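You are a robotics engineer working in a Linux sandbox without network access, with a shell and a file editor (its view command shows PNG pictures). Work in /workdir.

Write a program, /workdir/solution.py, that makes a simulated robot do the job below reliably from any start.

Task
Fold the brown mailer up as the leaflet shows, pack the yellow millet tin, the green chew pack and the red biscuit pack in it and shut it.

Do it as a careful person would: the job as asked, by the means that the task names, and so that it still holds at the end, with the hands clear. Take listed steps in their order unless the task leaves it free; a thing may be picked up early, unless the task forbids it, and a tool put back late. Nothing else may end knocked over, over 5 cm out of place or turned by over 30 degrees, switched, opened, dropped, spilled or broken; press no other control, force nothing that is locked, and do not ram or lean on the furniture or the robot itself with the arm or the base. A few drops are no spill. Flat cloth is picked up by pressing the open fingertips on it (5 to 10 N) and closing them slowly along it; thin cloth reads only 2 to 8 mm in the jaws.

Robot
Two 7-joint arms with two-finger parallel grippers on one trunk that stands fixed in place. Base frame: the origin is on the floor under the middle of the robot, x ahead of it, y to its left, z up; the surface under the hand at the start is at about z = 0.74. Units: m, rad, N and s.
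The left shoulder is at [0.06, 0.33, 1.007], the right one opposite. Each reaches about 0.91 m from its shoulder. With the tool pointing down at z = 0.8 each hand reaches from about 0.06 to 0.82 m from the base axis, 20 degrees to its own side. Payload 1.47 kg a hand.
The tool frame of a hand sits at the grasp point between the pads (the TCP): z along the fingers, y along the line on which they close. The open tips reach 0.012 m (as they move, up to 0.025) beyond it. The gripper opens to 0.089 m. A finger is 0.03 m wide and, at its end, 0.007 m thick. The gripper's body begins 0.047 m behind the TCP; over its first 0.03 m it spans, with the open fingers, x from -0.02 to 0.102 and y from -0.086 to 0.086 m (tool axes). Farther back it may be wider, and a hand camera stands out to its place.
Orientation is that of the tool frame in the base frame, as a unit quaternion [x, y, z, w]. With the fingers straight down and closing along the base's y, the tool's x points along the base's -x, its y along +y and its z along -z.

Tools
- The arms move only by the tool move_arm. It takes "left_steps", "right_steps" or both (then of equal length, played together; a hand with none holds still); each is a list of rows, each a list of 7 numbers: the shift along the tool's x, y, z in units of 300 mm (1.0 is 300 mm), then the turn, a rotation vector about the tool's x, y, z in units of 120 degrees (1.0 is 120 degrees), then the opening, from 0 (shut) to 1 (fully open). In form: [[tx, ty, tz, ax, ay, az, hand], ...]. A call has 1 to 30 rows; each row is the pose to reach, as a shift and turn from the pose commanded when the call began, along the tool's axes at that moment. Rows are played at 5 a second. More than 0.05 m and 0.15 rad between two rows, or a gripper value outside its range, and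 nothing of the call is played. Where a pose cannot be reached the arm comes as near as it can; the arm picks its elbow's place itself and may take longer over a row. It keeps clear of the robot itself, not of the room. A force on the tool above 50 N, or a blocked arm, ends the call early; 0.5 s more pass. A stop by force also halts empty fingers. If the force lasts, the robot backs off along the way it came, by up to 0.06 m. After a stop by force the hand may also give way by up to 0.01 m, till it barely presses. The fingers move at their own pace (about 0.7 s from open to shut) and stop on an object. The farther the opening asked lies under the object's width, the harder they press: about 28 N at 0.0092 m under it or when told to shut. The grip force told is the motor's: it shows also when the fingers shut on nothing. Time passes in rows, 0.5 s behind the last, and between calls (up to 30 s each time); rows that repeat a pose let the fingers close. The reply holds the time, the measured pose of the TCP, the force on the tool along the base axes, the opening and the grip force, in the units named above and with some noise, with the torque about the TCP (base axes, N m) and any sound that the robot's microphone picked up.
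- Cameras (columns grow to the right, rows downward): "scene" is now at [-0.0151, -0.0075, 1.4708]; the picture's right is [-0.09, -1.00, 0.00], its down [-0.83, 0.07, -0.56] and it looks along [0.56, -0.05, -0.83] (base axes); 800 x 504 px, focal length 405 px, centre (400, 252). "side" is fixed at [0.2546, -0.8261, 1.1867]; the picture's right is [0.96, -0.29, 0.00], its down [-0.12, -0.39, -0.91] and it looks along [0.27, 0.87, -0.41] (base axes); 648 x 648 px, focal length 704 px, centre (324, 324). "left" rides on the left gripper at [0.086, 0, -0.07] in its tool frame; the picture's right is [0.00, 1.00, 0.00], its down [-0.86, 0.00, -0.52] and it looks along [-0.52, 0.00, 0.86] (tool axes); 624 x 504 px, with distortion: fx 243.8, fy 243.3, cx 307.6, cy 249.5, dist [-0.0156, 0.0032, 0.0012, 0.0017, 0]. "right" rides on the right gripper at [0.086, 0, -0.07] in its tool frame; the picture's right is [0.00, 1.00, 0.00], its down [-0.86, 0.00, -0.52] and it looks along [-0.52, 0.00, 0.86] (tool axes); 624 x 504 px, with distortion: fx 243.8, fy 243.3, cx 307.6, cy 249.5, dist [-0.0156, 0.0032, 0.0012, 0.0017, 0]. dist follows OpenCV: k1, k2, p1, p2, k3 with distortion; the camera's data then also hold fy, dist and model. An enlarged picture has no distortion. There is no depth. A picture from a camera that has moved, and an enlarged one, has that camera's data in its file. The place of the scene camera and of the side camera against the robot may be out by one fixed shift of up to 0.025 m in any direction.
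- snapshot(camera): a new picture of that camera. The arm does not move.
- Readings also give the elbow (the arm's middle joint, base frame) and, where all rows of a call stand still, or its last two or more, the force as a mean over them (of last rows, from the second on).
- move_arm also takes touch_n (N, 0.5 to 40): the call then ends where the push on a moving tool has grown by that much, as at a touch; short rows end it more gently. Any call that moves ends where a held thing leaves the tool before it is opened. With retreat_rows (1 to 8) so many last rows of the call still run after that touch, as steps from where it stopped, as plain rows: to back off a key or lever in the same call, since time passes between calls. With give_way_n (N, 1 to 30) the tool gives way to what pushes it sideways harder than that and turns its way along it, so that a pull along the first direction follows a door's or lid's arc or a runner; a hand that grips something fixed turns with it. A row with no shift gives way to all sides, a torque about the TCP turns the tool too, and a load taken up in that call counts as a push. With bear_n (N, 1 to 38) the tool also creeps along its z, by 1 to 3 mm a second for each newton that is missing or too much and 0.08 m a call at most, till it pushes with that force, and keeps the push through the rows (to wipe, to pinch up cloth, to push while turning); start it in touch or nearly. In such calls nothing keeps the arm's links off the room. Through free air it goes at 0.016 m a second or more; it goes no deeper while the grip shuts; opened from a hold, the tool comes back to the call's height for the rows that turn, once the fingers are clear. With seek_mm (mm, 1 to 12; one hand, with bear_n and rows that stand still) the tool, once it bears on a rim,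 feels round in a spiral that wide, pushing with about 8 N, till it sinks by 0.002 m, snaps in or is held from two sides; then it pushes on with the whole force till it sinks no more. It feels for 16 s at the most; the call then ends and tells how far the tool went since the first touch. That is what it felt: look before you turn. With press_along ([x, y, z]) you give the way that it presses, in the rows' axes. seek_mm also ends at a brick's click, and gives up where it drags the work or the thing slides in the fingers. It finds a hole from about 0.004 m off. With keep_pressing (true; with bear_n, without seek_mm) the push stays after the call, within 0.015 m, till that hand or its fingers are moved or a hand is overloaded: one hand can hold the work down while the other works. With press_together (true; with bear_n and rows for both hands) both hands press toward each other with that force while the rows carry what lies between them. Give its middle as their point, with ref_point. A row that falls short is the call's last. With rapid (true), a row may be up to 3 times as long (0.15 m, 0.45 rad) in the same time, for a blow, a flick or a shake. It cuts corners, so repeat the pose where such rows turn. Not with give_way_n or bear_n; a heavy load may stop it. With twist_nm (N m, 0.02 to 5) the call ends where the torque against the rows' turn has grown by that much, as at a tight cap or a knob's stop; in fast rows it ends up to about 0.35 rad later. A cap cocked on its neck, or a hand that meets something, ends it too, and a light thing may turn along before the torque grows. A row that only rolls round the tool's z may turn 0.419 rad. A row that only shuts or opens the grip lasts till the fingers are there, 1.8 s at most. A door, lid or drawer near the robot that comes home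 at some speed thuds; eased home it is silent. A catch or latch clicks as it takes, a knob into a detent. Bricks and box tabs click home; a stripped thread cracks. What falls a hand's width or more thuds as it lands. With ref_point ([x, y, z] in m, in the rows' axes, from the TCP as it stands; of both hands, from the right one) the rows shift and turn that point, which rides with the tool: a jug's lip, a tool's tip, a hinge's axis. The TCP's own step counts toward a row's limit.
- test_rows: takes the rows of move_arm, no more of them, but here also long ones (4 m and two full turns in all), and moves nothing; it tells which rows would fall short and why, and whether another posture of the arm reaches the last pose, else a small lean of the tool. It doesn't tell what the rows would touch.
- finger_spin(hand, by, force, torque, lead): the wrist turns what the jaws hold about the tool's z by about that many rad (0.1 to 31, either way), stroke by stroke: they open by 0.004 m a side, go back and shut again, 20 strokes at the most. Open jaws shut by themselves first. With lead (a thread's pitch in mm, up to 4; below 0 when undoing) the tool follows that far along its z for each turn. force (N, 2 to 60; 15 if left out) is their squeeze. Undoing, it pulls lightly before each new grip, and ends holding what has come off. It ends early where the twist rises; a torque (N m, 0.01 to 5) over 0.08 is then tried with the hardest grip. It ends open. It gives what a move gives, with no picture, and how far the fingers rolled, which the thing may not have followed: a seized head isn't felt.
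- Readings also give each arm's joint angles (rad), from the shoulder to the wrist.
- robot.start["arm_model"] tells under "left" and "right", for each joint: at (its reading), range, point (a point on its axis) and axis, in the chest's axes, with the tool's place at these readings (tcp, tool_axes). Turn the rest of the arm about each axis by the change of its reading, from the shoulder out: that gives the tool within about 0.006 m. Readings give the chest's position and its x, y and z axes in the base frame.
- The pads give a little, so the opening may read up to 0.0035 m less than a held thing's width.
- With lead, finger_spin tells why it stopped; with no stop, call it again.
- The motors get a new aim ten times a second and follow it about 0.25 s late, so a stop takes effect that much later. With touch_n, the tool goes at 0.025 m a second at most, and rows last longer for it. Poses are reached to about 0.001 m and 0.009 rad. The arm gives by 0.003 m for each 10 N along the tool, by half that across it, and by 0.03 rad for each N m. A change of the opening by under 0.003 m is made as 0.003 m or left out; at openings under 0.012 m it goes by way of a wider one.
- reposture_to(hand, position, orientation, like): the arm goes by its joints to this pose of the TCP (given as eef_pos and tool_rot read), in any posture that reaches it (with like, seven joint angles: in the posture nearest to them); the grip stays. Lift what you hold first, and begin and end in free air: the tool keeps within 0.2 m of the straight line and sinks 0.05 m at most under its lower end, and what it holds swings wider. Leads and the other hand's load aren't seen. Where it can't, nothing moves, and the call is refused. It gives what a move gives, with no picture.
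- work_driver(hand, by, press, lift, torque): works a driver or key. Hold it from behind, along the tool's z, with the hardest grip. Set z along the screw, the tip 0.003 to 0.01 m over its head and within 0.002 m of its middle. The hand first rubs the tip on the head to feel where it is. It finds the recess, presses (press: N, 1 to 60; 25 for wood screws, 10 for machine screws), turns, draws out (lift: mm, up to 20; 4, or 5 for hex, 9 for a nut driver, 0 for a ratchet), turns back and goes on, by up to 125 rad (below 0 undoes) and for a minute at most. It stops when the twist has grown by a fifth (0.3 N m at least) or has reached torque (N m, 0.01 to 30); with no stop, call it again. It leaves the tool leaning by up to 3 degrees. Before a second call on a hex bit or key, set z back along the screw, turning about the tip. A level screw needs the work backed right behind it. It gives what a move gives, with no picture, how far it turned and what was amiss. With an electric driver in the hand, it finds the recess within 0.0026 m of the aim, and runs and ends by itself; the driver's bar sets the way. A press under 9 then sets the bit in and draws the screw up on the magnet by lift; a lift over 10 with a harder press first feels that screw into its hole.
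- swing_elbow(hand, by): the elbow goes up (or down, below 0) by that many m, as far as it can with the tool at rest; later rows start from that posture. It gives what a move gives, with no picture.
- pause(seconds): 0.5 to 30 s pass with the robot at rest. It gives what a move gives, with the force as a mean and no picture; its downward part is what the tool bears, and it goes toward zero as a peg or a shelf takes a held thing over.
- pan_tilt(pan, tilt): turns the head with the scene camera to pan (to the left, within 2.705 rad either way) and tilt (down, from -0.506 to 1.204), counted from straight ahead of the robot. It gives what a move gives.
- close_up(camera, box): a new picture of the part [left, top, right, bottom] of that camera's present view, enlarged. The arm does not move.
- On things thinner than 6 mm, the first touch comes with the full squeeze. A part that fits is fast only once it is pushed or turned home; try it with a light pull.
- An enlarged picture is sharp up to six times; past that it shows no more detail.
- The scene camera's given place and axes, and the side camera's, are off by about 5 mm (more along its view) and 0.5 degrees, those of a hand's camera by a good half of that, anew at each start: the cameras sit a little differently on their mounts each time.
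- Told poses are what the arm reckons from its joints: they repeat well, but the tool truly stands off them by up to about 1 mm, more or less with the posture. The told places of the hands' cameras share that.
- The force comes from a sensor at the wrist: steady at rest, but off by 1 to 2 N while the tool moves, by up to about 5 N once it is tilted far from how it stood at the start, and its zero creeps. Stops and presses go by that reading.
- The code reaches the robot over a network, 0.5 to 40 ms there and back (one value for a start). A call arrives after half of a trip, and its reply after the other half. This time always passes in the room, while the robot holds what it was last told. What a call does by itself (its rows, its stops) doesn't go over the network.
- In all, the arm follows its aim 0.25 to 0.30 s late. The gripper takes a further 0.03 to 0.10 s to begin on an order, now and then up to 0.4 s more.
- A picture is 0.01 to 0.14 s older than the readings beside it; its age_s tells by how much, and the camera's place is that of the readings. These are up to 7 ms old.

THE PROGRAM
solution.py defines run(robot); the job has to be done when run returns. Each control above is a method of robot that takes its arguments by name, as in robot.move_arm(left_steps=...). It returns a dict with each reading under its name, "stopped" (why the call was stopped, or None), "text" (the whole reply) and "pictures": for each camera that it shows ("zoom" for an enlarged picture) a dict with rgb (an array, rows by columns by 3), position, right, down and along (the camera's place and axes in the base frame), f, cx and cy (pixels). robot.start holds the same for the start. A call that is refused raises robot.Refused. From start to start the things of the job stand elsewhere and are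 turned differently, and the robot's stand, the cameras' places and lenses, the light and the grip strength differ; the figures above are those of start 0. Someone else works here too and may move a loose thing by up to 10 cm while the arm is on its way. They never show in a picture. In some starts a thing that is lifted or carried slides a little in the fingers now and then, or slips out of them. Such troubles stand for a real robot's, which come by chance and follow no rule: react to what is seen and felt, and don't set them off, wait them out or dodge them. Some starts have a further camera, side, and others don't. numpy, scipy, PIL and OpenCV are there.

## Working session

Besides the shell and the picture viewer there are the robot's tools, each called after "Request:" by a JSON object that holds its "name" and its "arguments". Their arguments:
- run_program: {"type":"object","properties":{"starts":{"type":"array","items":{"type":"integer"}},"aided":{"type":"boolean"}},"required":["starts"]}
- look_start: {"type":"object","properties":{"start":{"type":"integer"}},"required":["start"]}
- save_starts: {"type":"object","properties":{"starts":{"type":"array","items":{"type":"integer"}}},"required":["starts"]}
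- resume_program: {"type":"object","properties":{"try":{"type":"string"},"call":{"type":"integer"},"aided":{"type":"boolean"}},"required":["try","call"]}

Start 0 reads:
time: 0.0
left_eef_pos: [0.38, 0.0946, 1.0689]
left_tool_rot: [0.0, 1.0, 0.0, 0.0]
left_ft_force: [0.0, 0.0, 0.0]
left_ft_torque: [0.0, 0.0, 0.0]
left_width: 0.0889
left_finger_force: 0.1
left_joint angles: [0.75, -0.279, -0.099, 2.035, -0.028, 1.386, -2.482]
left_elbow: [0.0409, 0.3541, 1.3028]
right_eef_pos: [0.3928, -0.2446, 1.0804]
right_tool_rot: [0.0, 1.0, 0.0, 0.0]
right_ft_force: [0.0, 0.0, 0.0]
right_ft_torque: [0.0, 0.0, 0.0]
right_width: 0.0889
right_finger_force: 0.1
right_joint angles: [1.323, -0.703, -0.737, 2.126, -0.449, 1.576, -2.426]
right_elbow: [0.055, -0.4939, 1.2562]
chest position: [0.0001, 0.0, 1.007]
chest axes: [[1.0, 0.0004, 0.0], [-0.0004, 1.0, 0.0], [0.0, 0.0, 1.0]]
head pan, tilt: [-0.086, 0.976]
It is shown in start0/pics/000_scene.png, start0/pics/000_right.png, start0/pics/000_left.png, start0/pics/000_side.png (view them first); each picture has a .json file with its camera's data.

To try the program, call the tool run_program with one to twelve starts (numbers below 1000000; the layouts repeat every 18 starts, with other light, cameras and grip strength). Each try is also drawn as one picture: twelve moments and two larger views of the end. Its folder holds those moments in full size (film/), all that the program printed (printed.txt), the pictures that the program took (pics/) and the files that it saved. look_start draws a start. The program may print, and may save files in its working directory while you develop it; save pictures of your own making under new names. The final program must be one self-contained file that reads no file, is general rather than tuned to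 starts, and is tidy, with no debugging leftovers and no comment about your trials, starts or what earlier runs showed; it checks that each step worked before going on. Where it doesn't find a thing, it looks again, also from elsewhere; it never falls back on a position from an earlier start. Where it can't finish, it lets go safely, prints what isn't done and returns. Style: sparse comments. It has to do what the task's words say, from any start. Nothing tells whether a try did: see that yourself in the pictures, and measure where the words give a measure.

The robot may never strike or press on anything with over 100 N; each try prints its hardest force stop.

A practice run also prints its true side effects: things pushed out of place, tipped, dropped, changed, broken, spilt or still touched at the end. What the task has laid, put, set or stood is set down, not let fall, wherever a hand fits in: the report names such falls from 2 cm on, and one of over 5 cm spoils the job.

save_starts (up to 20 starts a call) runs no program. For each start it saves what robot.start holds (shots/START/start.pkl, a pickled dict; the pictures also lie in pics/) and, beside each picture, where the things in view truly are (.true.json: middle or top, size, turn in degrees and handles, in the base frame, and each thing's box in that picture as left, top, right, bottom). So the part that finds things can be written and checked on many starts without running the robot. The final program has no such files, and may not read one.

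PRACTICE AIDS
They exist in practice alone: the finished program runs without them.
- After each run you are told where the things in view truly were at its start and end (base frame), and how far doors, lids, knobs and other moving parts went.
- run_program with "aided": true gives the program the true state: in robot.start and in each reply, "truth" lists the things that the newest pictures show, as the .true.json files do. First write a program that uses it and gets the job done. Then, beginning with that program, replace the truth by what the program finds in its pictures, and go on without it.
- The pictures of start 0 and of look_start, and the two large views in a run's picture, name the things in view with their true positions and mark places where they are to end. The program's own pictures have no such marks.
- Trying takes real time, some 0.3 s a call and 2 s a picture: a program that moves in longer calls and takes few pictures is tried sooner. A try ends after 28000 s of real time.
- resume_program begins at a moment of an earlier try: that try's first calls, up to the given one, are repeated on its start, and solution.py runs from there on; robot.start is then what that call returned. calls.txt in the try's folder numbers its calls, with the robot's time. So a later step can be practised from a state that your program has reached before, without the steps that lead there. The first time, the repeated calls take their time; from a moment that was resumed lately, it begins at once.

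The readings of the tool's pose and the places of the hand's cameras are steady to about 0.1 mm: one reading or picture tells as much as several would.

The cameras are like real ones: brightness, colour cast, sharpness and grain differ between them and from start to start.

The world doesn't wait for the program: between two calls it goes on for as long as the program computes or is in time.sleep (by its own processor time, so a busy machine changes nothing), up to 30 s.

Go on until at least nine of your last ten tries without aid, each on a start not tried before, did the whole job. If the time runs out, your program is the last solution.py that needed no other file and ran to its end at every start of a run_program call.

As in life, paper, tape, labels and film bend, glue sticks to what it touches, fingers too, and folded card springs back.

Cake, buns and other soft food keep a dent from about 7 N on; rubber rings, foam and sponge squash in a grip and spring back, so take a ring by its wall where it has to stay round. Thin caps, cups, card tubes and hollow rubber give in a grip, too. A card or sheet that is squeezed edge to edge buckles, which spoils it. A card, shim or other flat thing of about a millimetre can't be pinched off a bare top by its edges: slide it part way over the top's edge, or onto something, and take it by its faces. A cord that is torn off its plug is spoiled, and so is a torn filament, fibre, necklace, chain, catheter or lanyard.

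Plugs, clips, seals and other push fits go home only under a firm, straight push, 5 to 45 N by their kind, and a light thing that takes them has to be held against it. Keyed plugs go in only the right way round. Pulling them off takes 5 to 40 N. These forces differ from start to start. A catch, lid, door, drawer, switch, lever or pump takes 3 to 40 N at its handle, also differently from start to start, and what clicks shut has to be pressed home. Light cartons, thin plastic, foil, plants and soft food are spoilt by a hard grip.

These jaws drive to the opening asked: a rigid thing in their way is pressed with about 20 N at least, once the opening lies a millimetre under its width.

```bash
cd /workdir; ls -laR . | head -60; cat start0/pics/*.json; nproc; free -g; python3 -c "import cv2, scipy, numpy; print(cv2.__version__, scipy.__version__, numpy.__version__)"; python3 --version; pip list 2>/dev/null
```

```text
.:
total 16
drwxr-xr-x  4 agent agent 4096 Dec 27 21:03 .
drwxr-xr-x 22 root  root  4096 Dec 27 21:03 ..
drwxr-xr-x  2 agent agent 4096 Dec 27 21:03 pics
drwxr-xr-x  3 agent agent 4096 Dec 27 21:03 start0

./pics:
total 8
drwxr-xr-x 2 agent agent 4096 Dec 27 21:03 .
drwxr-xr-x 4 agent agent 4096 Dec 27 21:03 ..

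./start0:
total 12
drwxr-xr-x 3 agent agent 4096 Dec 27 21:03 .
drwxr-xr-x 4 agent agent 4096 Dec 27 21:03 ..
drwxr-xr-x 2 agent agent 4096 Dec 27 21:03 pics

./start0/pics:
total 2004
drwxr-xr-x 2 agent agent   4096 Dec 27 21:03 .
drwxr-xr-x 3 agent agent   4096 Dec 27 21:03 ..
-rw-r--r-- 1 agent agent    273 Jan  1  1970 000_left.json
-rw-r--r-- 1 agent agent 410166 Jan  1  1970 000_left.png
-rw-r--r-- 1 agent agent    274 Jan  1  1970 000_right.json
-rw-r--r-- 1 agent agent 407618 Jan  1  1970 000_right.png
-rw-r--r-- 1 agent agent    201 Jan  1  1970 000_scene.json
-rw-r--r-- 1 agent agent 522329 Jan  1  1970 000_scene.png
-rw-r--r-- 1 agent agent    198 Jan  1  1970 000_side.json
-rw-r--r-- 1 agent agent 679815 Jan  1  1970 000_side.png
{"position": [0.2931, 0.0953, 1.1385], "right": [0.0012, 1.0, 0.0009], "down": [0.8565, -0.0015, 0.5162], "along": [0.5162, 0.0002, -0.8565], "f": 243.8, "cx": 307.6, "cy": 249.5, "fy": 243.3, "dist": [-0.0156, 0.0032, 0.0012, 0.0017, 0], "model": "radial", "age_s": 0.103}{"position": [0.3064, -0.2443, 1.1511], "right": [0.0018, 1.0, 0.0011], "down": [0.8563, -0.0021, 0.5165], "along": [0.5165, 0.0001, -0.8563], "f": 243.8, "cx": 307.6, "cy": 249.5, "fy": 243.3, "dist": [-0.0156, 0.0032, 0.0012, 0.0017, 0], "model": "radial", "age_s": 0.085}{"position": [-0.0151, -0.0075, 1.4708], "right": [-0.0853, -0.9964, 0.0], "down": [-0.8251, 0.0706, -0.5606], "along": [0.5585, -0.0478, -0.8281], "f": 404.9, "cx": 400.0, "cy": 252.0, "age_s": 0.096}{"position": [0.2546, -0.8261, 1.1867], "right": [0.9557, -0.2944, 0.0], "down": [-0.1214, -0.3941, -0.911], "along": [0.2682, 0.8707, -0.4124], "f": 704.3, "cx": 324.0, "cy": 324.0, "age_s": 0.108}2
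               total        used        free      shared  buff/cache   available
Mem:               3           0           3           0           0           3
Swap:              0           0           0
4.12.0 1.16.1 2.3.5
Python 3.13.15
```

View /workdir/start0/pics/000_scene.png

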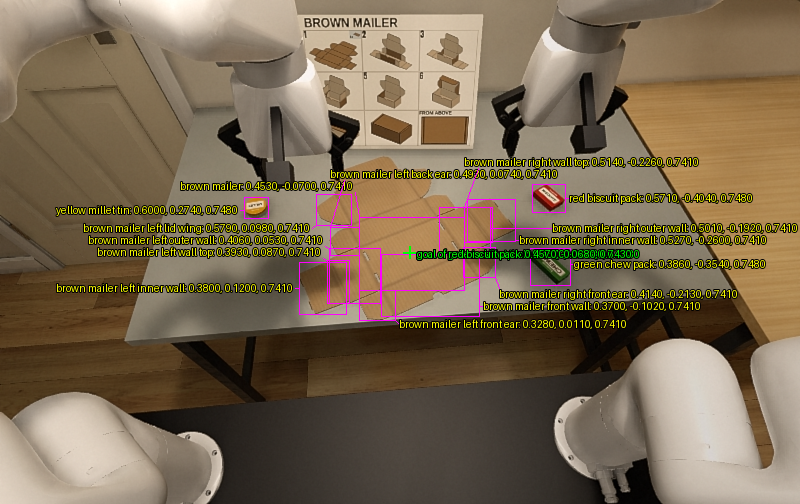

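View /workdir/start0/pics/000_right.png

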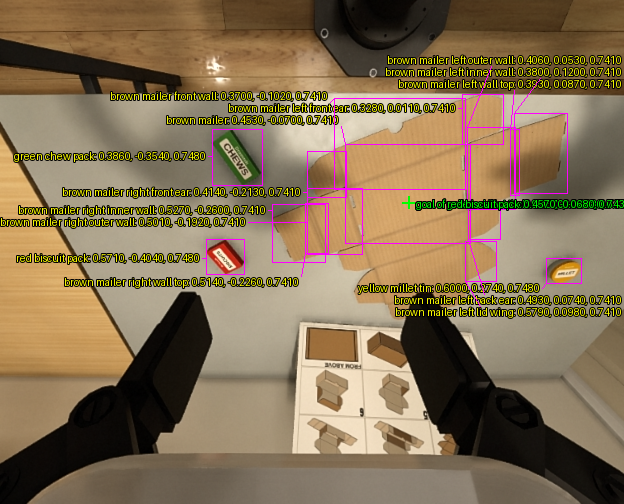

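View /workdir/start0/pics/000_left.png

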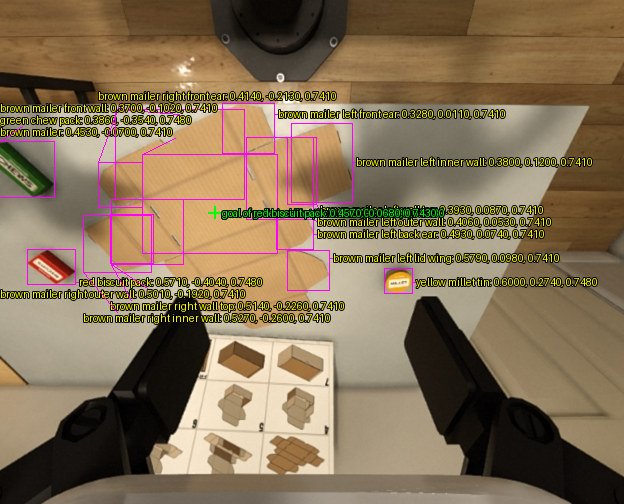

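View /workdir/start0/pics/000_side.png

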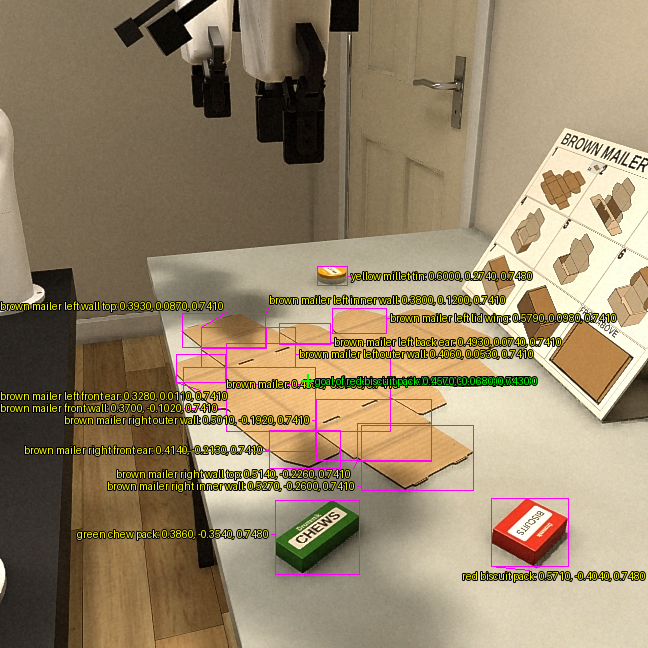

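Request:
{"name": "save_starts", "arguments": {"starts": [0,1,2,3,4,5,6,7,8,9,10,11,12,13,14,15,16,17]}}

```text
shots/0: start.pkl, pics/000_scene.true.json, pics/000_right.true.json, pics/000_left.true.json, pics/000_side.true.json
shots/1: start.pkl, pics/000_scene.true.json, pics/000_right.true.json, pics/000_left.true.json, pics/000_side.true.json
shots/2: start.pkl, pics/000_scene.true.json, pics/000_right.true.json, pics/000_left.true.json, pics/000_side.true.json
shots/3: start.pkl, pics/000_scene.true.json, pics/000_right.true.json, pics/000_left.true.json, pics/000_side.true.json
shots/4: start.pkl, pics/000_scene.true.json, pics/000_right.true.json, pics/000_left.true.json, pics/000_side.true.json
shots/5: start.pkl, pics/000_scene.true.json, pics/000_right.true.json, pics/000_left.true.json, pics/000_side.true.json
shots/6: start.pkl, pics/000_scene.true.json, pics/000_right.true.json, pics/000_left.true.json, pics/000_side.true.json
shots/7: start.pkl, pics/000_scene.true.json, pics/000_right.true.json, pics/000_left.true.json, pics/000_side.true.json
shots/8: start.pkl, pics/000_scene.true.json, pics/000_right.true.json, pics/000_left.true.json, pics/000_side.true.json
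shots/9: start.pkl, pics/000_scene.true.json, pics/000_right.true.json, pics/000_left.true.json, pics/000_side.true.json
shots/10: start.pkl, pics/000_scene.true.json, pics/000_right.true.json, pics/000_left.true.json, pics/000_side.true.json
shots/11: start.pkl, pics/000_scene.true.json, pics/000_right.true.json, pics/000_left.true.json, pics/000_side.true.json
shots/12: start.pkl, pics/000_scene.true.json, pics/000_right.true.json, pics/000_left.true.json, pics/000_side.true.json
shots/13: start.pkl, pics/000_scene.true.json, pics/000_right.true.json, pics/000_left.true.json, pics/000_side.true.json
shots/14: start.pkl, pics/000_scene.true.json, pics/000_right.true.json, pics/000_left.true.json, pics/000_side.true.json
shots/15: start.pkl, pics/000_scene.true.json, pics/000_right.true.json, pics/000_left.true.json, pics/000_side.true.json
shots/16: start.pkl, pics/000_scene.true.json, pics/000_right.true.json, pics/000_left.true.json, pics/000_side.true.json
shots/17: start.pkl, pics/000_scene.true.json, pics/000_right.true.json, pics/000_left.true.json, pics/000_side.true.json
```

```bash
cd /workdir; cat > solution.py <<'EOF'
import numpy as np
from PIL import Image
def run(robot):
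    s = robot.start
    print({k: v for k, v in s.items() if k not in ('pictures',)})
    for i, box in enumerate([[295,5,490,155],[300,25,425,115],[360,25,485,115],[300,65,425,155],[360,65,485,155],[290,150,530,325]]):
        r = robot.close_up(camera='scene', box=box)
        print(r['text'])
    for box in [[460,120,648,430],[520,150,648,280],[460,230,648,430],[170,300,480,500]]:
        r = robot.close_up(camera='side', box=box)
EOF
```

```text
(no output)
```

Request:
{"name": "run_program", "arguments": {"starts": [0], "aided": true}}

```text
start 0: the program ran to its end; ended at 0 s after 10 calls; force stops 0; side effects: none; picture: runs/002_start0/film.png
truly, at the start (base frame, m): brown mailer middle [0.453, -0.07, 0.741], turned -69.0 degrees; yellow millet tin middle [0.6, 0.274, 0.748], turned 97.0 degrees; brown mailer inside top [0.457, -0.068, 0.743], turned -69.0 degrees; green chew pack middle [0.386, -0.354, 0.748], turned 30.0 degrees; red biscuit pack middle [0.571, -0.404, 0.748], turned -151.0 degrees; brown mailer left wall top middle [0.393, 0.087, 0.741], turned to 0.0 degrees (shut 90.0, open 0.0); brown mailer left inner wall middle [0.38, 0.12, 0.741], turned to 0.0 degrees (shut 90.0, open 0.0); brown mailer left outer wall middle [0.406, 0.053, 0.741], turned to -0.0 degrees (shut 90.0, open 0.0); brown mailer right front ear middle [0.414, -0.213, 0.741], turned to -0.0 degrees (shut 90.0, open 0.0); brown mailer left front ear middle [0.328, 0.011, 0.741], turned to -0.0 degrees (shut 90.0, open 0.0); brown mailer left back ear middle [0.493, 0.074, 0.741], turned to 0.0 degrees (shut 90.0, open 0.0); brown mailer right outer wall middle [0.501, -0.192, 0.741], turned to -0.0 degrees (shut 90.0, open 0.0); brown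 mailer right wall top middle [0.514, -0.226, 0.741], turned to 0.0 degrees (shut 90.0, open 0.0); brown mailer right inner wall middle [0.527, -0.26, 0.741], turned to 0.0 degrees (shut 90.0, open 0.0); brown mailer front wall middle [0.37, -0.102, 0.741], turned to 0.0 degrees (shut 90.0, open 0.0); brown mailer left lid wing middle [0.579, 0.098, 0.741], turned to 0.0 degrees (shut 90.0, open 0.0)
truly, at the end (base frame, m): brown mailer middle [0.453, -0.07, 0.741], turned -69.0 degrees; yellow millet tin middle [0.6, 0.274, 0.748], turned 97.0 degrees; brown mailer inside top [0.457, -0.068, 0.743], turned -69.0 degrees; green chew pack middle [0.386, -0.354, 0.748], turned 30.0 degrees; red biscuit pack middle [0.571, -0.404, 0.748], turned -151.0 degrees; brown mailer left wall top middle [0.393, 0.087, 0.741], turned to 0.0 degrees (shut 90.0, open 0.0); brown mailer left inner wall middle [0.38, 0.12, 0.741], turned to 0.0 degrees (shut 90.0, open 0.0); brown mailer left outer wall middle [0.406, 0.053, 0.741], turned to -0.0 degrees (shut 90.0, open 0.0); brown mailer right front ear middle [0.414, -0.213, 0.741], turned to -0.0 degrees (shut 90.0, open 0.0); brown mailer left front ear middle [0.328, 0.011, 0.741], turned to -0.0 degrees (shut 90.0, open 0.0); brown mailer left back ear middle [0.493, 0.074, 0.741], turned to 0.0 degrees (shut 90.0, open 0.0); brown mailer right outer wall middle [0.501, -0.192, 0.741], turned to -0.0 degrees (shut 90.0, open 0.0); brown mailer right wall top middle [0.514, -0.226, 0.741], turned to 0.0 degrees (shut 90.0, open 0.0); brown mailer right inner wall middle [0.527, -0.26, 0.741], turned to 0.0 degrees (shut 90.0, open 0.0); brown mailer front wall middle [0.37, -0.102, 0.741], turned to 0.0 degrees (shut 90.0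, open 0.0); brown mailer left lid wing middle [0.579, 0.098, 0.741], turned to 0.0 degrees (shut 90.0, open 0.0)
truly, parts that move: brown mailer left wall top turns from 90 (shut) to 0 (open) degrees: 0 at the start, 0 to 0 on the way, 0 at the end; brown mailer left inner wall turns from 90 (shut) to 0 (open) degrees: 0 at the start, 0 to 0 on the way, 0 at the end; brown mailer left outer wall turns from 90 (shut) to 0 (open) degrees: -0 at the start, -0 to -0 on the way, -0 at the end; brown mailer right front ear turns from 90 (shut) to 0 (open) degrees: -0 at the start, -0 to -0 on the way, -0 at the end; brown mailer left front ear turns from 90 (shut) to 0 (open) degrees: -0 at the start, -0 to -0 on the way, -0 at the end; brown mailer left back ear turns from 90 (shut) to 0 (open) degrees: 0 at the start, 0 to 0 on the way, 0 at the end; brown mailer right outer wall turns from 90 (shut) to 0 (open) degrees: -0 at the start, -0 to -0 on the way, -0 at the end; brown mailer right wall top turns from 90 (shut) to 0 (open) degrees: 0 at the start, 0 to 0 on the way, 0 at the end
e': 'brown mailer right inner wall', 'centre': [0.527, -0.26, 0.741], 'handles': [[0.536, -0.283, 0.741]], 'moves': 'turns', 'axis': [-0.93, -0.36, 0.0], 'pivot': [0.515, -0.229, 0.741], 'now': 0.0, 'shut_open': [90.0, 0.0]}, {'name': 'brown mailer front wall', 'centre': [0.37, -0.102, 0.741], 'moves': 'turns', 'axis': [-0.36, 0.93, 0.0], 'pivot': [0.401, -0.09, 0.741], 'now': 0.0, 'shut_open': [90.0, 0.0]}, {'name': 'brown mailer left lid wing', 'centre': [0.579, 0.098, 0.741], 'handles': [[0.581, 0.125, 0.741]], 'moves': 'turns', 'axis': [0.93, 0.36, 0.0], 'pivot': [0.586, 0.075, 0.741], 'now': 0.0, 'shut_open': [90.0, 0.0]}], 'arm_model': {'left': {'at': [0.75032, -0.27838, -0.09966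, 2.03418, -0.02793, 1.38492, -2.48133], 'range': [[-3.05433, 3.05433], [-2.02458, 2.05949], [-3.05433, 3.05433], [-0.05236, 3.15905], [-3.05433, 3.05433], [-1.65806, 3.10669], [-3.05433, 3.05433]], 'point': [[0.06, 0.33, 0.0], [0.06, 0.33, 0.0], [0.0011, 0.3849, 0.2817], [0.0414, 0.3545, 0.2961], [0.32, 0.1411, 0.3088], [0.32, 0.1411, 0.3088], [0.38, 0.0946, 0.2118]], 'axis': [[0.0, 0.0, -1.0], [0.6819, 0.7314, 0.0], [0.201, -0.1874, -0.9615], [0.6086, 0.793, -0.0273], [-0.7765, 0.6023, 0.1851], [0.6129, 0.7901, 0.0002], [0.0002, -0.0003, 1.0]], 'slides': [False, False, False, False, False, False, False], 'tcp': [0.38, 0.0946, 0.062], 'tool_axes': [[-1.0, -0.0004, 0.0002], [-0.0004, 1.0, 0.0003], [-0.0002, 0.0003, -1.0]]}, 'right': {'at': [1.32296, -0.70337, -0.73688, 2.12564, -0.44942, 1.57603, -2.42653], 'range': [[-3.05433, 3.05433], [-2.02458, 2.05949], [-3.05433, 3.05433], [-0.05236, 3.15905], [-3.05433, 3.05433], [-1.65806, 3.10669], [-3.05433, 3.05433]], 'point': [[0.06, -0.33, 0.0], [0.06, -0.33, 0.0], [0.0135, -0.5137, 0.2234], [0.055, -0.4936, 0.2486], [0.3354, -0.2947, 0.3202], [0.3354, -0.2947, 0.3202], [0.3928, -0.2449, 0.2232]], 'axis': [[0.0, 0.0, 1.0], [-0.9695, 0.2452, 0.0], [-0.1586, -0.6271, 0.7626], [-0.5923, 0.6784, 0.4347], [0.755, 0.6557, 0.0054], [-0.6557, 0.755, 0.0003], [-0.0001, 0.0003, -1.0]], 'slides': [False, False, False, False, False, False, False], 'tcp': [0.3927, -0.2448, 0.0735], 'tool_axes': [[-1.0, -0.0001, 0.0001], [-0.0001, 1.0, 0.0003], [-0.0001, 0.0003, -1.0]]}}}
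3.36 times; it has an f, cx and cy of its own
5.60 times; it has an f, cx and cy of its own
5.60 times; it has an f, cx and cy of its own
5.60 times; it has an f, cx and cy of its own
5.60 times; it has an f, cx and cy of its own
2.88 times; it has an f, cx and cy of its own
```

```bash
cd /workdir; ls -R runs/ | head -80; cat runs/002_start0/calls.txt; cat shots/0/pics/000_scene.true.json
```

```text
runs/:
002_start0

runs/002_start0:
calls.txt
film
film.png
pics
printed.txt
solution.py

runs/002_start0/film:
00_0s.png
01_0s.png
02_0s.png
03_0s.png
04_0s.png
05_0s.png
06_0s.png
07_0s.png
08_0s.png
09_0s.png
10_0s.png
11_0s.png

runs/002_start0/pics:
000_left.json
000_left.png
000_right.json
000_right.png
000_scene.json
000_scene.png
000_side.json
000_side.png
001_zoom.json
001_zoom.png
002_zoom.json
002_zoom.png
003_zoom.json
003_zoom.png
004_zoom.json
004_zoom.png
005_zoom.json
005_zoom.png
006_zoom.json
006_zoom.png
007_zoom.json
007_zoom.png
008_zoom.json
008_zoom.png
009_zoom.json
009_zoom.png
010_zoom.json
010_zoom.png
1 0.1 s close_up
2 0.1 s close_up
3 0.1 s close_up
4 0.2 s close_up
5 0.2 s close_up
6 0.2 s close_up
7 0.3 s close_up
8 0.3 s close_up
9 0.3 s close_up
10 0.3 s close_up
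{"time_s": 0.0, "things": [{"name": "brown mailer", "centre": [0.453, -0.07, 0.741], "size": [0.196, 0.113, 0.003], "yaw": -69.0, "tilt": 0, "foot_top_z": [0.74, 0.743], "box": [359, 217, 464, 290]}, {"name": "yellow millet tin", "centre": [0.6, 0.274, 0.748], "size": [0.051, 0.051, 0.017], "yaw": 97.0, "tilt": 0, "foot_top_z": [0.74, 0.757], "box": [244, 197, 268, 218]}, {"name": "brown mailer inside", "top": [0.457, -0.068, 0.743], "size": [0.152, 0.086], "yaw": -69.0}, {"name": "green chew pack", "centre": [0.386, -0.354, 0.748], "size": [0.075, 0.034, 0.017], "yaw": 30.0, "tilt": 0, "foot_top_z": [0.74, 0.757], "box": [530, 248, 570, 285]}, {"name": "red biscuit pack", "centre": [0.571, -0.404, 0.748], "size": [0.06, 0.042, 0.017], "yaw": -151.0, "tilt": 0, "foot_top_z": [0.74, 0.757], "box": [532, 184, 565, 212]}, {"name": "brown mailer left wall top", "centre": [0.393, 0.087, 0.741], "moves": "turns", "axis": [0.93, 0.36, 0.0], "pivot": [0.394, 0.084, 0.741], "now": 0.0, "shut_open": [90.0, 0.0], "box": [327, 260, 349, 303]}, {"name": "brown mailer left inner wall", "centre": [0.38, 0.12, 0.741], "handles": [[0.371, 0.143, 0.741]], "moves": "turns", "axis": [0.93, 0.36, 0.0], "pivot": [0.392, 0.09, 0.741], "now": 0.0, "shut_open": [90.0, 0.0], "box": [299, 262, 346, 314]}, {"name": "brown mailer left outer wall", "centre": [0.406, 0.053, 0.741], "moves": "turns", "axis": [0.93, 0.36, 0.0], "pivot": [0.418, 0.022, 0.741], "now": -0.0, "shut_open": [90.0, 0.0], "box": [329, 248, 380, 303]}, {"name": "brown mailer right front ear", "centre": [0.414, -0.213, 0.741], "handles": [[0.425, -0.23, 0.741]], "moves": "turns", "axis": [-0.93, -0.36, 0.0], "pivot": [0.403, -0.191, 0.741], "now": -0.0, "shut_open": [90.0, 0.0], "box": [463, 247, 495, 277]}, {"name": "brown mailer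 left front ear", "centre": [0.328, 0.011, 0.741], "handles": [[0.325, 0.03, 0.741]], "moves": "turns", "axis": [0.93, 0.36, 0.0], "pivot": [0.335, -0.014, 0.741], "now": -0.0, "shut_open": [90.0, 0.0], "box": [359, 290, 395, 320]}, {"name": "brown mailer left back ear", "centre": [0.493, 0.074, 0.741], "handles": [[0.482, 0.091, 0.741]], "moves": "turns", "axis": [0.93, 0.36, 0.0], "pivot": [0.504, 0.051, 0.741], "now": 0.0, "shut_open": [90.0, 0.0], "box": [330, 227, 359, 255]}, {"name": "brown mailer right outer wall", "centre": [0.501, -0.192, 0.741], "moves": "turns", "axis": [-0.93, -0.36, 0.0], "pivot": [0.489, -0.161, 0.741], "now": -0.0, "shut_open": [90.0, 0.0], "box": [439, 207, 490, 254]}, {"name": "brown mailer right wall top", "centre": [0.514, -0.226, 0.741], "moves": "turns", "axis": [-0.93, -0.36, 0.0], "pivot": [0.513, -0.223, 0.741], "now": 0.0, "shut_open": [90.0, 0.0], "box": [464, 207, 492, 242]}, {"name": "brown mailer right inner wall", "centre": [0.527, -0.26, 0.741], "handles": [[0.536, -0.283, 0.741]], "moves": "turns", "axis": [-0.93, -0.36, 0.0], "pivot": [0.515, -0.229, 0.741], "now": 0.0, "shut_open": [90.0, 0.0], "box": [467, 199, 515, 241]}, {"name": "brown mailer front wall", "centre": [0.37, -0.102, 0.741], "moves": "turns", "axis": [-0.36, 0.93, 0.0], "pivot": [0.401, -0.09, 0.741], "now": 0.0, "shut_open": [90.0, 0.0], "box": [381, 254, 479, 316]}, {"name": "brown mailer left lid wing", "centre": [0.579, 0.098, 0.741], "handles": [[0.581, 0.125, 0.741]], "moves": "turns", "axis": [0.93, 0.36, 0.0], "pivot": [0.586, 0.075, 0.741], "now": 0.0, "shut_open": [90.0, 0.0], "box": [316, 194, 351, 225]}]}
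```

View /workdir/runs/002_start0/pics/001_zoom.png

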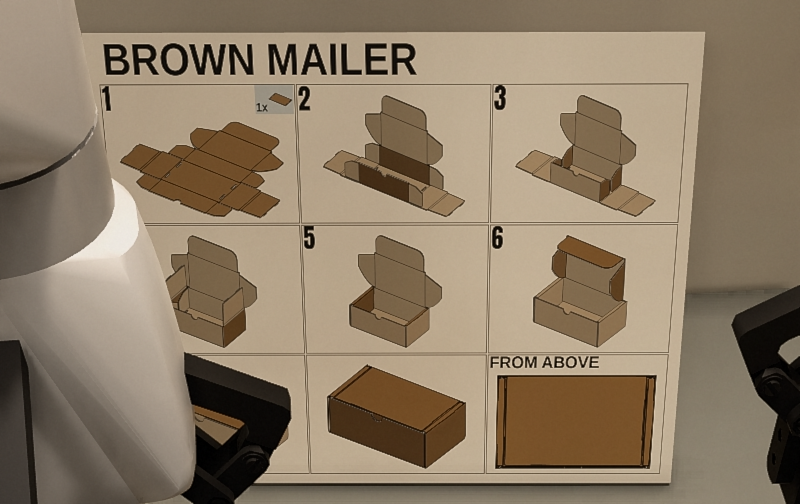

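View /workdir/runs/002_start0/pics/003_zoom.png

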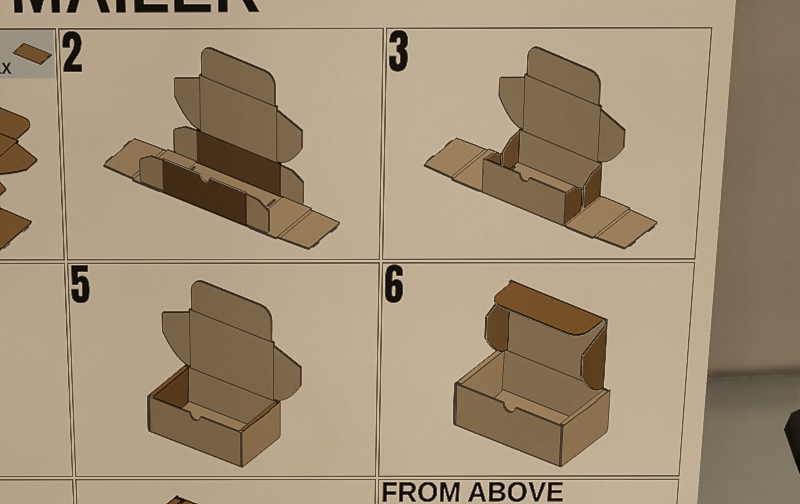

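View /workdir/runs/002_start0/pics/006_zoom.png

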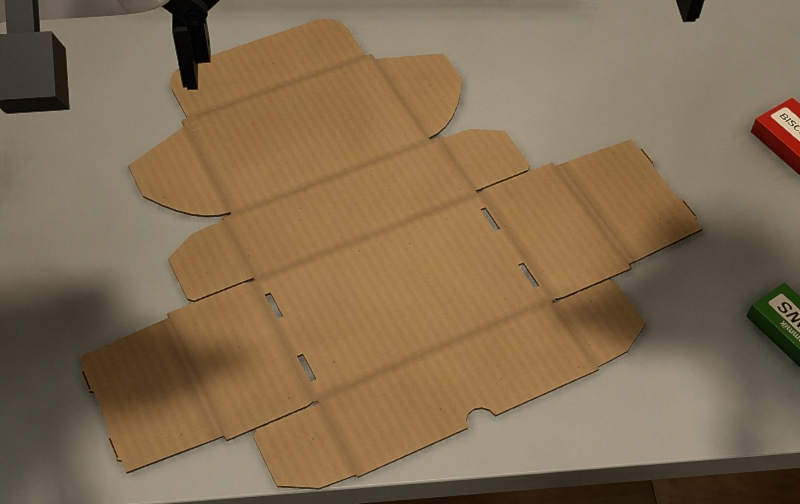

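View /workdir/runs/002_start0/pics/010_zoom.png

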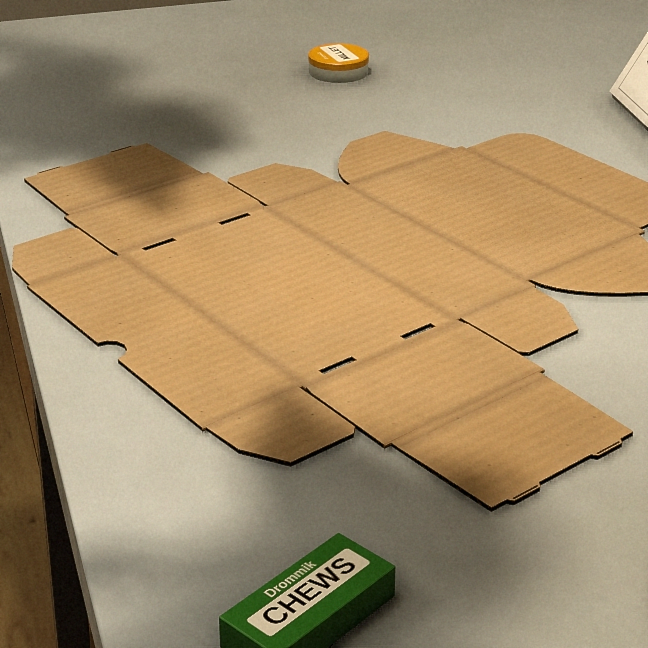

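```bash
cd /workdir; cat > summ.py <<'EOF'
import json,glob,pickle
import numpy as np
from PIL import Image
ims=[]
for s in range(18):
    th={}
    for f in glob.glob(f'shots/{s}/pics/*.true.json'):
        for t in json.load(open(f))['things']:
            th[t['name']]=t
    st=pickle.load(open(f'shots/{s}/start.pkl','rb'))
    print('==',s,list(st['pictures'].keys()),st['left_eef_pos'],st['right_eef_pos'], st['chest position'])
    for n,t in th.items():
        if 'size' in t: print('  ',n,t.get('centre',t.get('top')),t['size'],t['yaw'])
    ims.append(st['pictures']['scene']['rgb'])
print(st.keys())
for k in range(2):
    rows=[np.hstack([im[0:400,80:720] for im in ims[k*9+i*3:k*9+i*3+3]]) for i in range(3)]
    Image.fromarray(np.vstack(rows)).save(f'pics/sheet{k}.png')
EOF
python3 summ.py
```

```text
== 0 ['scene', 'right', 'left', 'side'] [0.38, 0.0946, 1.0689] [0.3928, -0.2446, 1.0804] [0.0001, 0.0, 1.007]
   brown mailer [0.453, -0.07, 0.741] [0.196, 0.113, 0.003] -69.0
   yellow millet tin [0.6, 0.274, 0.748] [0.051, 0.051, 0.017] 97.0
   brown mailer inside [0.457, -0.068, 0.743] [0.152, 0.086] -69.0
   green chew pack [0.386, -0.354, 0.748] [0.075, 0.034, 0.017] 30.0
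   red biscuit pack [0.571, -0.404, 0.748] [0.06, 0.042, 0.017] -151.0
== 1 ['scene', 'right', 'left', 'side'] [0.4595, 0.0597, 0.9808] [0.4915, -0.354, 0.9794] [0.0, -0.0, 1.0072]
   brown mailer [0.512, -0.081, 0.741] [0.196, 0.113, 0.003] -59.0
   yellow millet tin [0.528, 0.185, 0.748] [0.051, 0.051, 0.017] 78.0
   brown mailer inside [0.516, -0.079, 0.743] [0.152, 0.086] -59.0
   green chew pack [0.645, -0.358, 0.748] [0.075, 0.034, 0.017] 148.0
   red biscuit pack [0.742, -0.332, 0.748] [0.06, 0.042, 0.017] -37.0
== 2 ['scene', 'right', 'left', 'side'] [0.4577, 0.068, 0.9866] [0.4242, -0.3374, 1.0512] [-0.0001, -0.0, 1.0069]
   brown mailer [0.56, -0.095, 0.741] [0.196, 0.113, 0.003] -96.0
   yellow millet tin [0.591, 0.289, 0.748] [0.051, 0.051, 0.017] 29.0
   brown mailer inside [0.564, -0.095, 0.743] [0.152, 0.086] -96.0
   green chew pack [0.502, -0.398, 0.748] [0.075, 0.034, 0.017] -148.0
   red biscuit pack [0.663, -0.316, 0.748] [0.06, 0.042, 0.017] -102.0
== 3 ['scene', 'right', 'left', 'side'] [0.4382, 0.1491, 1.003] [0.4931, -0.2708, 0.9984] [-0.0, 0.0002, 1.0069]
   brown mailer [0.443, 0.041, 0.741] [0.196, 0.113, 0.003] -84.0
   yellow millet tin [0.595, 0.308, 0.748] [0.051, 0.051, 0.017] -132.0
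   brown mailer inside [0.447, 0.041, 0.743] [0.152, 0.086] -84.0
   green chew pack [0.476, -0.309, 0.748] [0.075, 0.034, 0.017] 0.0
   red biscuit pack [0.684, -0.163, 0.748] [0.06, 0.042, 0.017] -49.0
== 4 ['scene', 'right', 'left', 'side'] [0.4463, 0.1227, 0.9991] [0.4089, -0.2166, 1.0818] [0.0001, -0.0002, 1.007]
   brown mailer [0.493, 0.005, 0.741] [0.196, 0.113, 0.003] -80.0
   yellow millet tin [0.658, 0.289, 0.748] [0.051, 0.051, 0.017] -5.0
   brown mailer inside [0.497, 0.005, 0.743] [0.152, 0.086] -80.0
   green chew pack [0.63, -0.179, 0.748] [0.075, 0.034, 0.017] 116.0
   red biscuit pack [0.618, -0.366, 0.748] [0.06, 0.042, 0.017] -173.0
== 5 ['scene', 'right', 'left', 'side'] [0.4479, 0.1131, 0.9788] [0.4783, -0.2452, 1.018] [0.0, 0.0001, 1.0069]
   brown mailer [0.557, -0.012, 0.741] [0.196, 0.113, 0.003] -50.0
   yellow millet tin [0.484, 0.37, 0.748] [0.051, 0.051, 0.017] 56.0
   brown mailer inside [0.56, -0.009, 0.743] [0.152, 0.086] -50.0
   green chew pack [0.596, -0.335, 0.748] [0.075, 0.034, 0.017] 160.0
   red biscuit pack [0.744, -0.271, 0.748] [0.06, 0.042, 0.017] 94.0
== 6 ['scene', 'right', 'left', 'side'] [0.3903, 0.0321, 1.082] [0.475, -0.3996, 1.0445] [0.0001, 0.0, 1.007]
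   brown mailer [0.512, -0.15, 0.741] [0.196, 0.113, 0.003] -119.0
   yellow millet tin [0.728, 0.05, 0.748] [0.051, 0.051, 0.017] -129.0
   brown mailer inside [0.516, -0.152, 0.743] [0.152, 0.086] -119.0
   green chew pack [0.38, -0.453, 0.748] [0.075, 0.034, 0.017] 158.0
   red biscuit pack [0.556, -0.489, 0.748] [0.06, 0.042, 0.017] 130.0
== 7 ['scene', 'right', 'left', 'side'] [0.3819, 0.089, 1.0716] [0.5944, -0.2894, 0.9868] [-0.0001, 0.0, 1.0069]
   brown mailer [0.515, -0.006, 0.741] [0.196, 0.113, 0.003] -66.0
   yellow millet tin [0.573, 0.291, 0.748] [0.051, 0.051, 0.017] -142.0
   brown mailer inside [0.519, -0.004, 0.743] [0.152, 0.086] -66.0
   green chew pack [0.472, -0.36, 0.748] [0.075, 0.034, 0.017] 119.0
   red biscuit pack [0.747, -0.187, 0.748] [0.06, 0.042, 0.017] 3.0
== 8 ['scene', 'right', 'left', 'side'] [0.441, 0.14, 1.0131] [0.4375, -0.1503, 0.9997] [-0.0, 0.0001, 1.007]
   brown mailer [0.523, 0.06, 0.741] [0.196, 0.113, 0.003] -113.0
   yellow millet tin [0.472, 0.36, 0.748] [0.051, 0.051, 0.017] -4.0
   brown mailer inside [0.527, 0.058, 0.743] [0.152, 0.086] -113.0
   green chew pack [0.633, -0.251, 0.748] [0.075, 0.034, 0.017] -168.0
   red biscuit pack [0.712, -0.283, 0.748] [0.06, 0.042, 0.017] -92.0
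== 9 ['scene', 'right', 'left', 'side'] [0.3882, 0.0507, 1.0822] [0.4929, -0.3004, 0.974] [-0.0002, 0.0, 1.007]
   brown mailer [0.621, -0.06, 0.741] [0.196, 0.113, 0.003] 107.0
   yellow millet tin [0.528, 0.264, 0.748] [0.051, 0.051, 0.017] -130.0
   brown mailer inside [0.617, -0.062, 0.743] [0.152, 0.086] 107.0
   green chew pack [0.514, -0.427, 0.748] [0.075, 0.034, 0.017] -33.0
   red biscuit pack [0.63, -0.379, 0.748] [0.06, 0.042, 0.017] 61.0
== 10 ['scene', 'right', 'left', 'side'] [0.4507, 0.1051, 1.0257] [0.3975, -0.237, 1.0619] [-0.0003, -0.0001, 1.007]
   brown mailer [0.442, -0.078, 0.741] [0.196, 0.113, 0.003] -70.0
   yellow millet tin [0.678, 0.356, 0.748] [0.051, 0.051, 0.017] 87.0
   brown mailer inside [0.446, -0.077, 0.743] [0.152, 0.086] -70.0
   green chew pack [0.648, -0.248, 0.748] [0.075, 0.034, 0.017] 0.0
   red biscuit pack [0.603, -0.378, 0.748] [0.06, 0.042, 0.017] 39.0
== 11 ['scene', 'right', 'left', 'side'] [0.4335, 0.162, 0.997] [0.5214, -0.3343, 0.9806] [-0.0002, 0.0, 1.0069]
   brown mailer [0.44, 0.008, 0.741] [0.196, 0.113, 0.003] -55.0
   yellow millet tin [0.463, 0.267, 0.748] [0.051, 0.051, 0.017] 148.0
   brown mailer inside [0.443, 0.01, 0.743] [0.152, 0.086] -55.0
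   green chew pack [0.627, -0.217, 0.748] [0.075, 0.034, 0.017] 3.0
   red biscuit pack [0.607, -0.368, 0.748] [0.06, 0.042, 0.017] -84.0
== 12 ['scene', 'right', 'left', 'side'] [0.4292, 0.1711, 1.0092] [0.4485, -0.1145, 1.0361] [-0.0, -0.0, 1.0069]
   brown mailer [0.462, 0.097, 0.741] [0.196, 0.113, 0.003] -92.0
   yellow millet tin [0.645, 0.334, 0.748] [0.051, 0.051, 0.017] 94.0
   brown mailer inside [0.466, 0.097, 0.743] [0.152, 0.086] -92.0
   green chew pack [0.524, -0.31, 0.748] [0.075, 0.034, 0.017] -95.0
   red biscuit pack [0.674, -0.143, 0.748] [0.06, 0.042, 0.017] -121.0
== 13 ['scene', 'right', 'left', 'side'] [0.4602, 0.047, 0.9988] [0.4032, -0.3498, 1.0353] [0.0, 0.0, 1.007]
   brown mailer [0.467, -0.12, 0.741] [0.196, 0.113, 0.003] -88.0
   yellow millet tin [0.666, 0.159, 0.748] [0.051, 0.051, 0.017] 112.0
   brown mailer inside [0.471, -0.12, 0.743] [0.152, 0.086] -88.0
   green chew pack [0.511, -0.449, 0.748] [0.075, 0.034, 0.017] 156.0
   red biscuit pack [0.633, -0.32, 0.748] [0.06, 0.042, 0.017] -28.0
== 14 ['scene', 'right', 'left', 'side'] [0.4334, 0.1619, 1.0163] [0.4148, -0.2053, 1.0331] [0.0, 0.0, 1.007]
   brown mailer [0.541, 0.049, 0.741] [0.196, 0.113, 0.003] -20.0
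   yellow millet tin [0.503, 0.408, 0.748] [0.051, 0.051, 0.017] 16.0
   brown mailer inside [0.542, 0.053, 0.743] [0.152, 0.086] -20.0
   green chew pack [0.591, -0.259, 0.748] [0.075, 0.034, 0.017] 139.0
   red biscuit pack [0.686, -0.194, 0.748] [0.06, 0.042, 0.017] 99.0
== 15 ['scene', 'right', 'left', 'side'] [0.4602, 0.0472, 1.0122] [0.3822, -0.2605, 1.0818] [0.0, -0.0001, 1.0072]
   brown mailer [0.422, -0.068, 0.741] [0.196, 0.113, 0.003] -81.0
   yellow millet tin [0.531, 0.177, 0.748] [0.051, 0.051, 0.017] -142.0
   brown mailer inside [0.426, -0.067, 0.743] [0.152, 0.086] -81.0
   green chew pack [0.317, -0.425, 0.748] [0.075, 0.034, 0.017] 71.0
   red biscuit pack [0.643, -0.36, 0.748] [0.06, 0.042, 0.017] -33.0
== 16 ['scene', 'right', 'left', 'side'] [0.4352, 0.1566, 1.0337] [0.4028, -0.2278, 1.0828] [0.0001, 0.0, 1.0069]
   brown mailer [0.572, 0.004, 0.741] [0.196, 0.113, 0.003] -102.0
   yellow millet tin [0.634, 0.356, 0.748] [0.051, 0.051, 0.017] -116.0
   brown mailer inside [0.576, 0.003, 0.743] [0.152, 0.086] -102.0
   green chew pack [0.595, -0.295, 0.748] [0.075, 0.034, 0.017] -119.0
   red biscuit pack [0.776, -0.224, 0.748] [0.06, 0.042, 0.017] 151.0
== 17 ['scene', 'right', 'left', 'side'] [0.4317, 0.1664, 1.0383] [0.4349, -0.3137, 1.0444] [0.0, -0.0, 1.0072]
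   brown mailer [0.478, 0.013, 0.741] [0.196, 0.113, 0.003] -70.0
   yellow millet tin [0.515, 0.312, 0.748] [0.051, 0.051, 0.017] 160.0
   brown mailer inside [0.482, 0.015, 0.743] [0.152, 0.086] -70.0
   green chew pack [0.419, -0.412, 0.748] [0.075, 0.034, 0.017] -164.0
   red biscuit pack [0.619, -0.319, 0.748] [0.06, 0.042, 0.017] 104.0
dict_keys(['stopped', 'text', 'time', 'left_eef_pos', 'left_tool_rot', 'left_ft_force', 'left_ft_torque', 'left_width', 'left_finger_force', 'left_joint angles', 'left_elbow', 'right_eef_pos', 'right_tool_rot', 'right_ft_force', 'right_ft_torque', 'right_width', 'right_finger_force', 'right_joint angles', 'right_elbow', 'chest position', 'chest axes', 'head pan, tilt', 'pictures', 'arm_model'])
```

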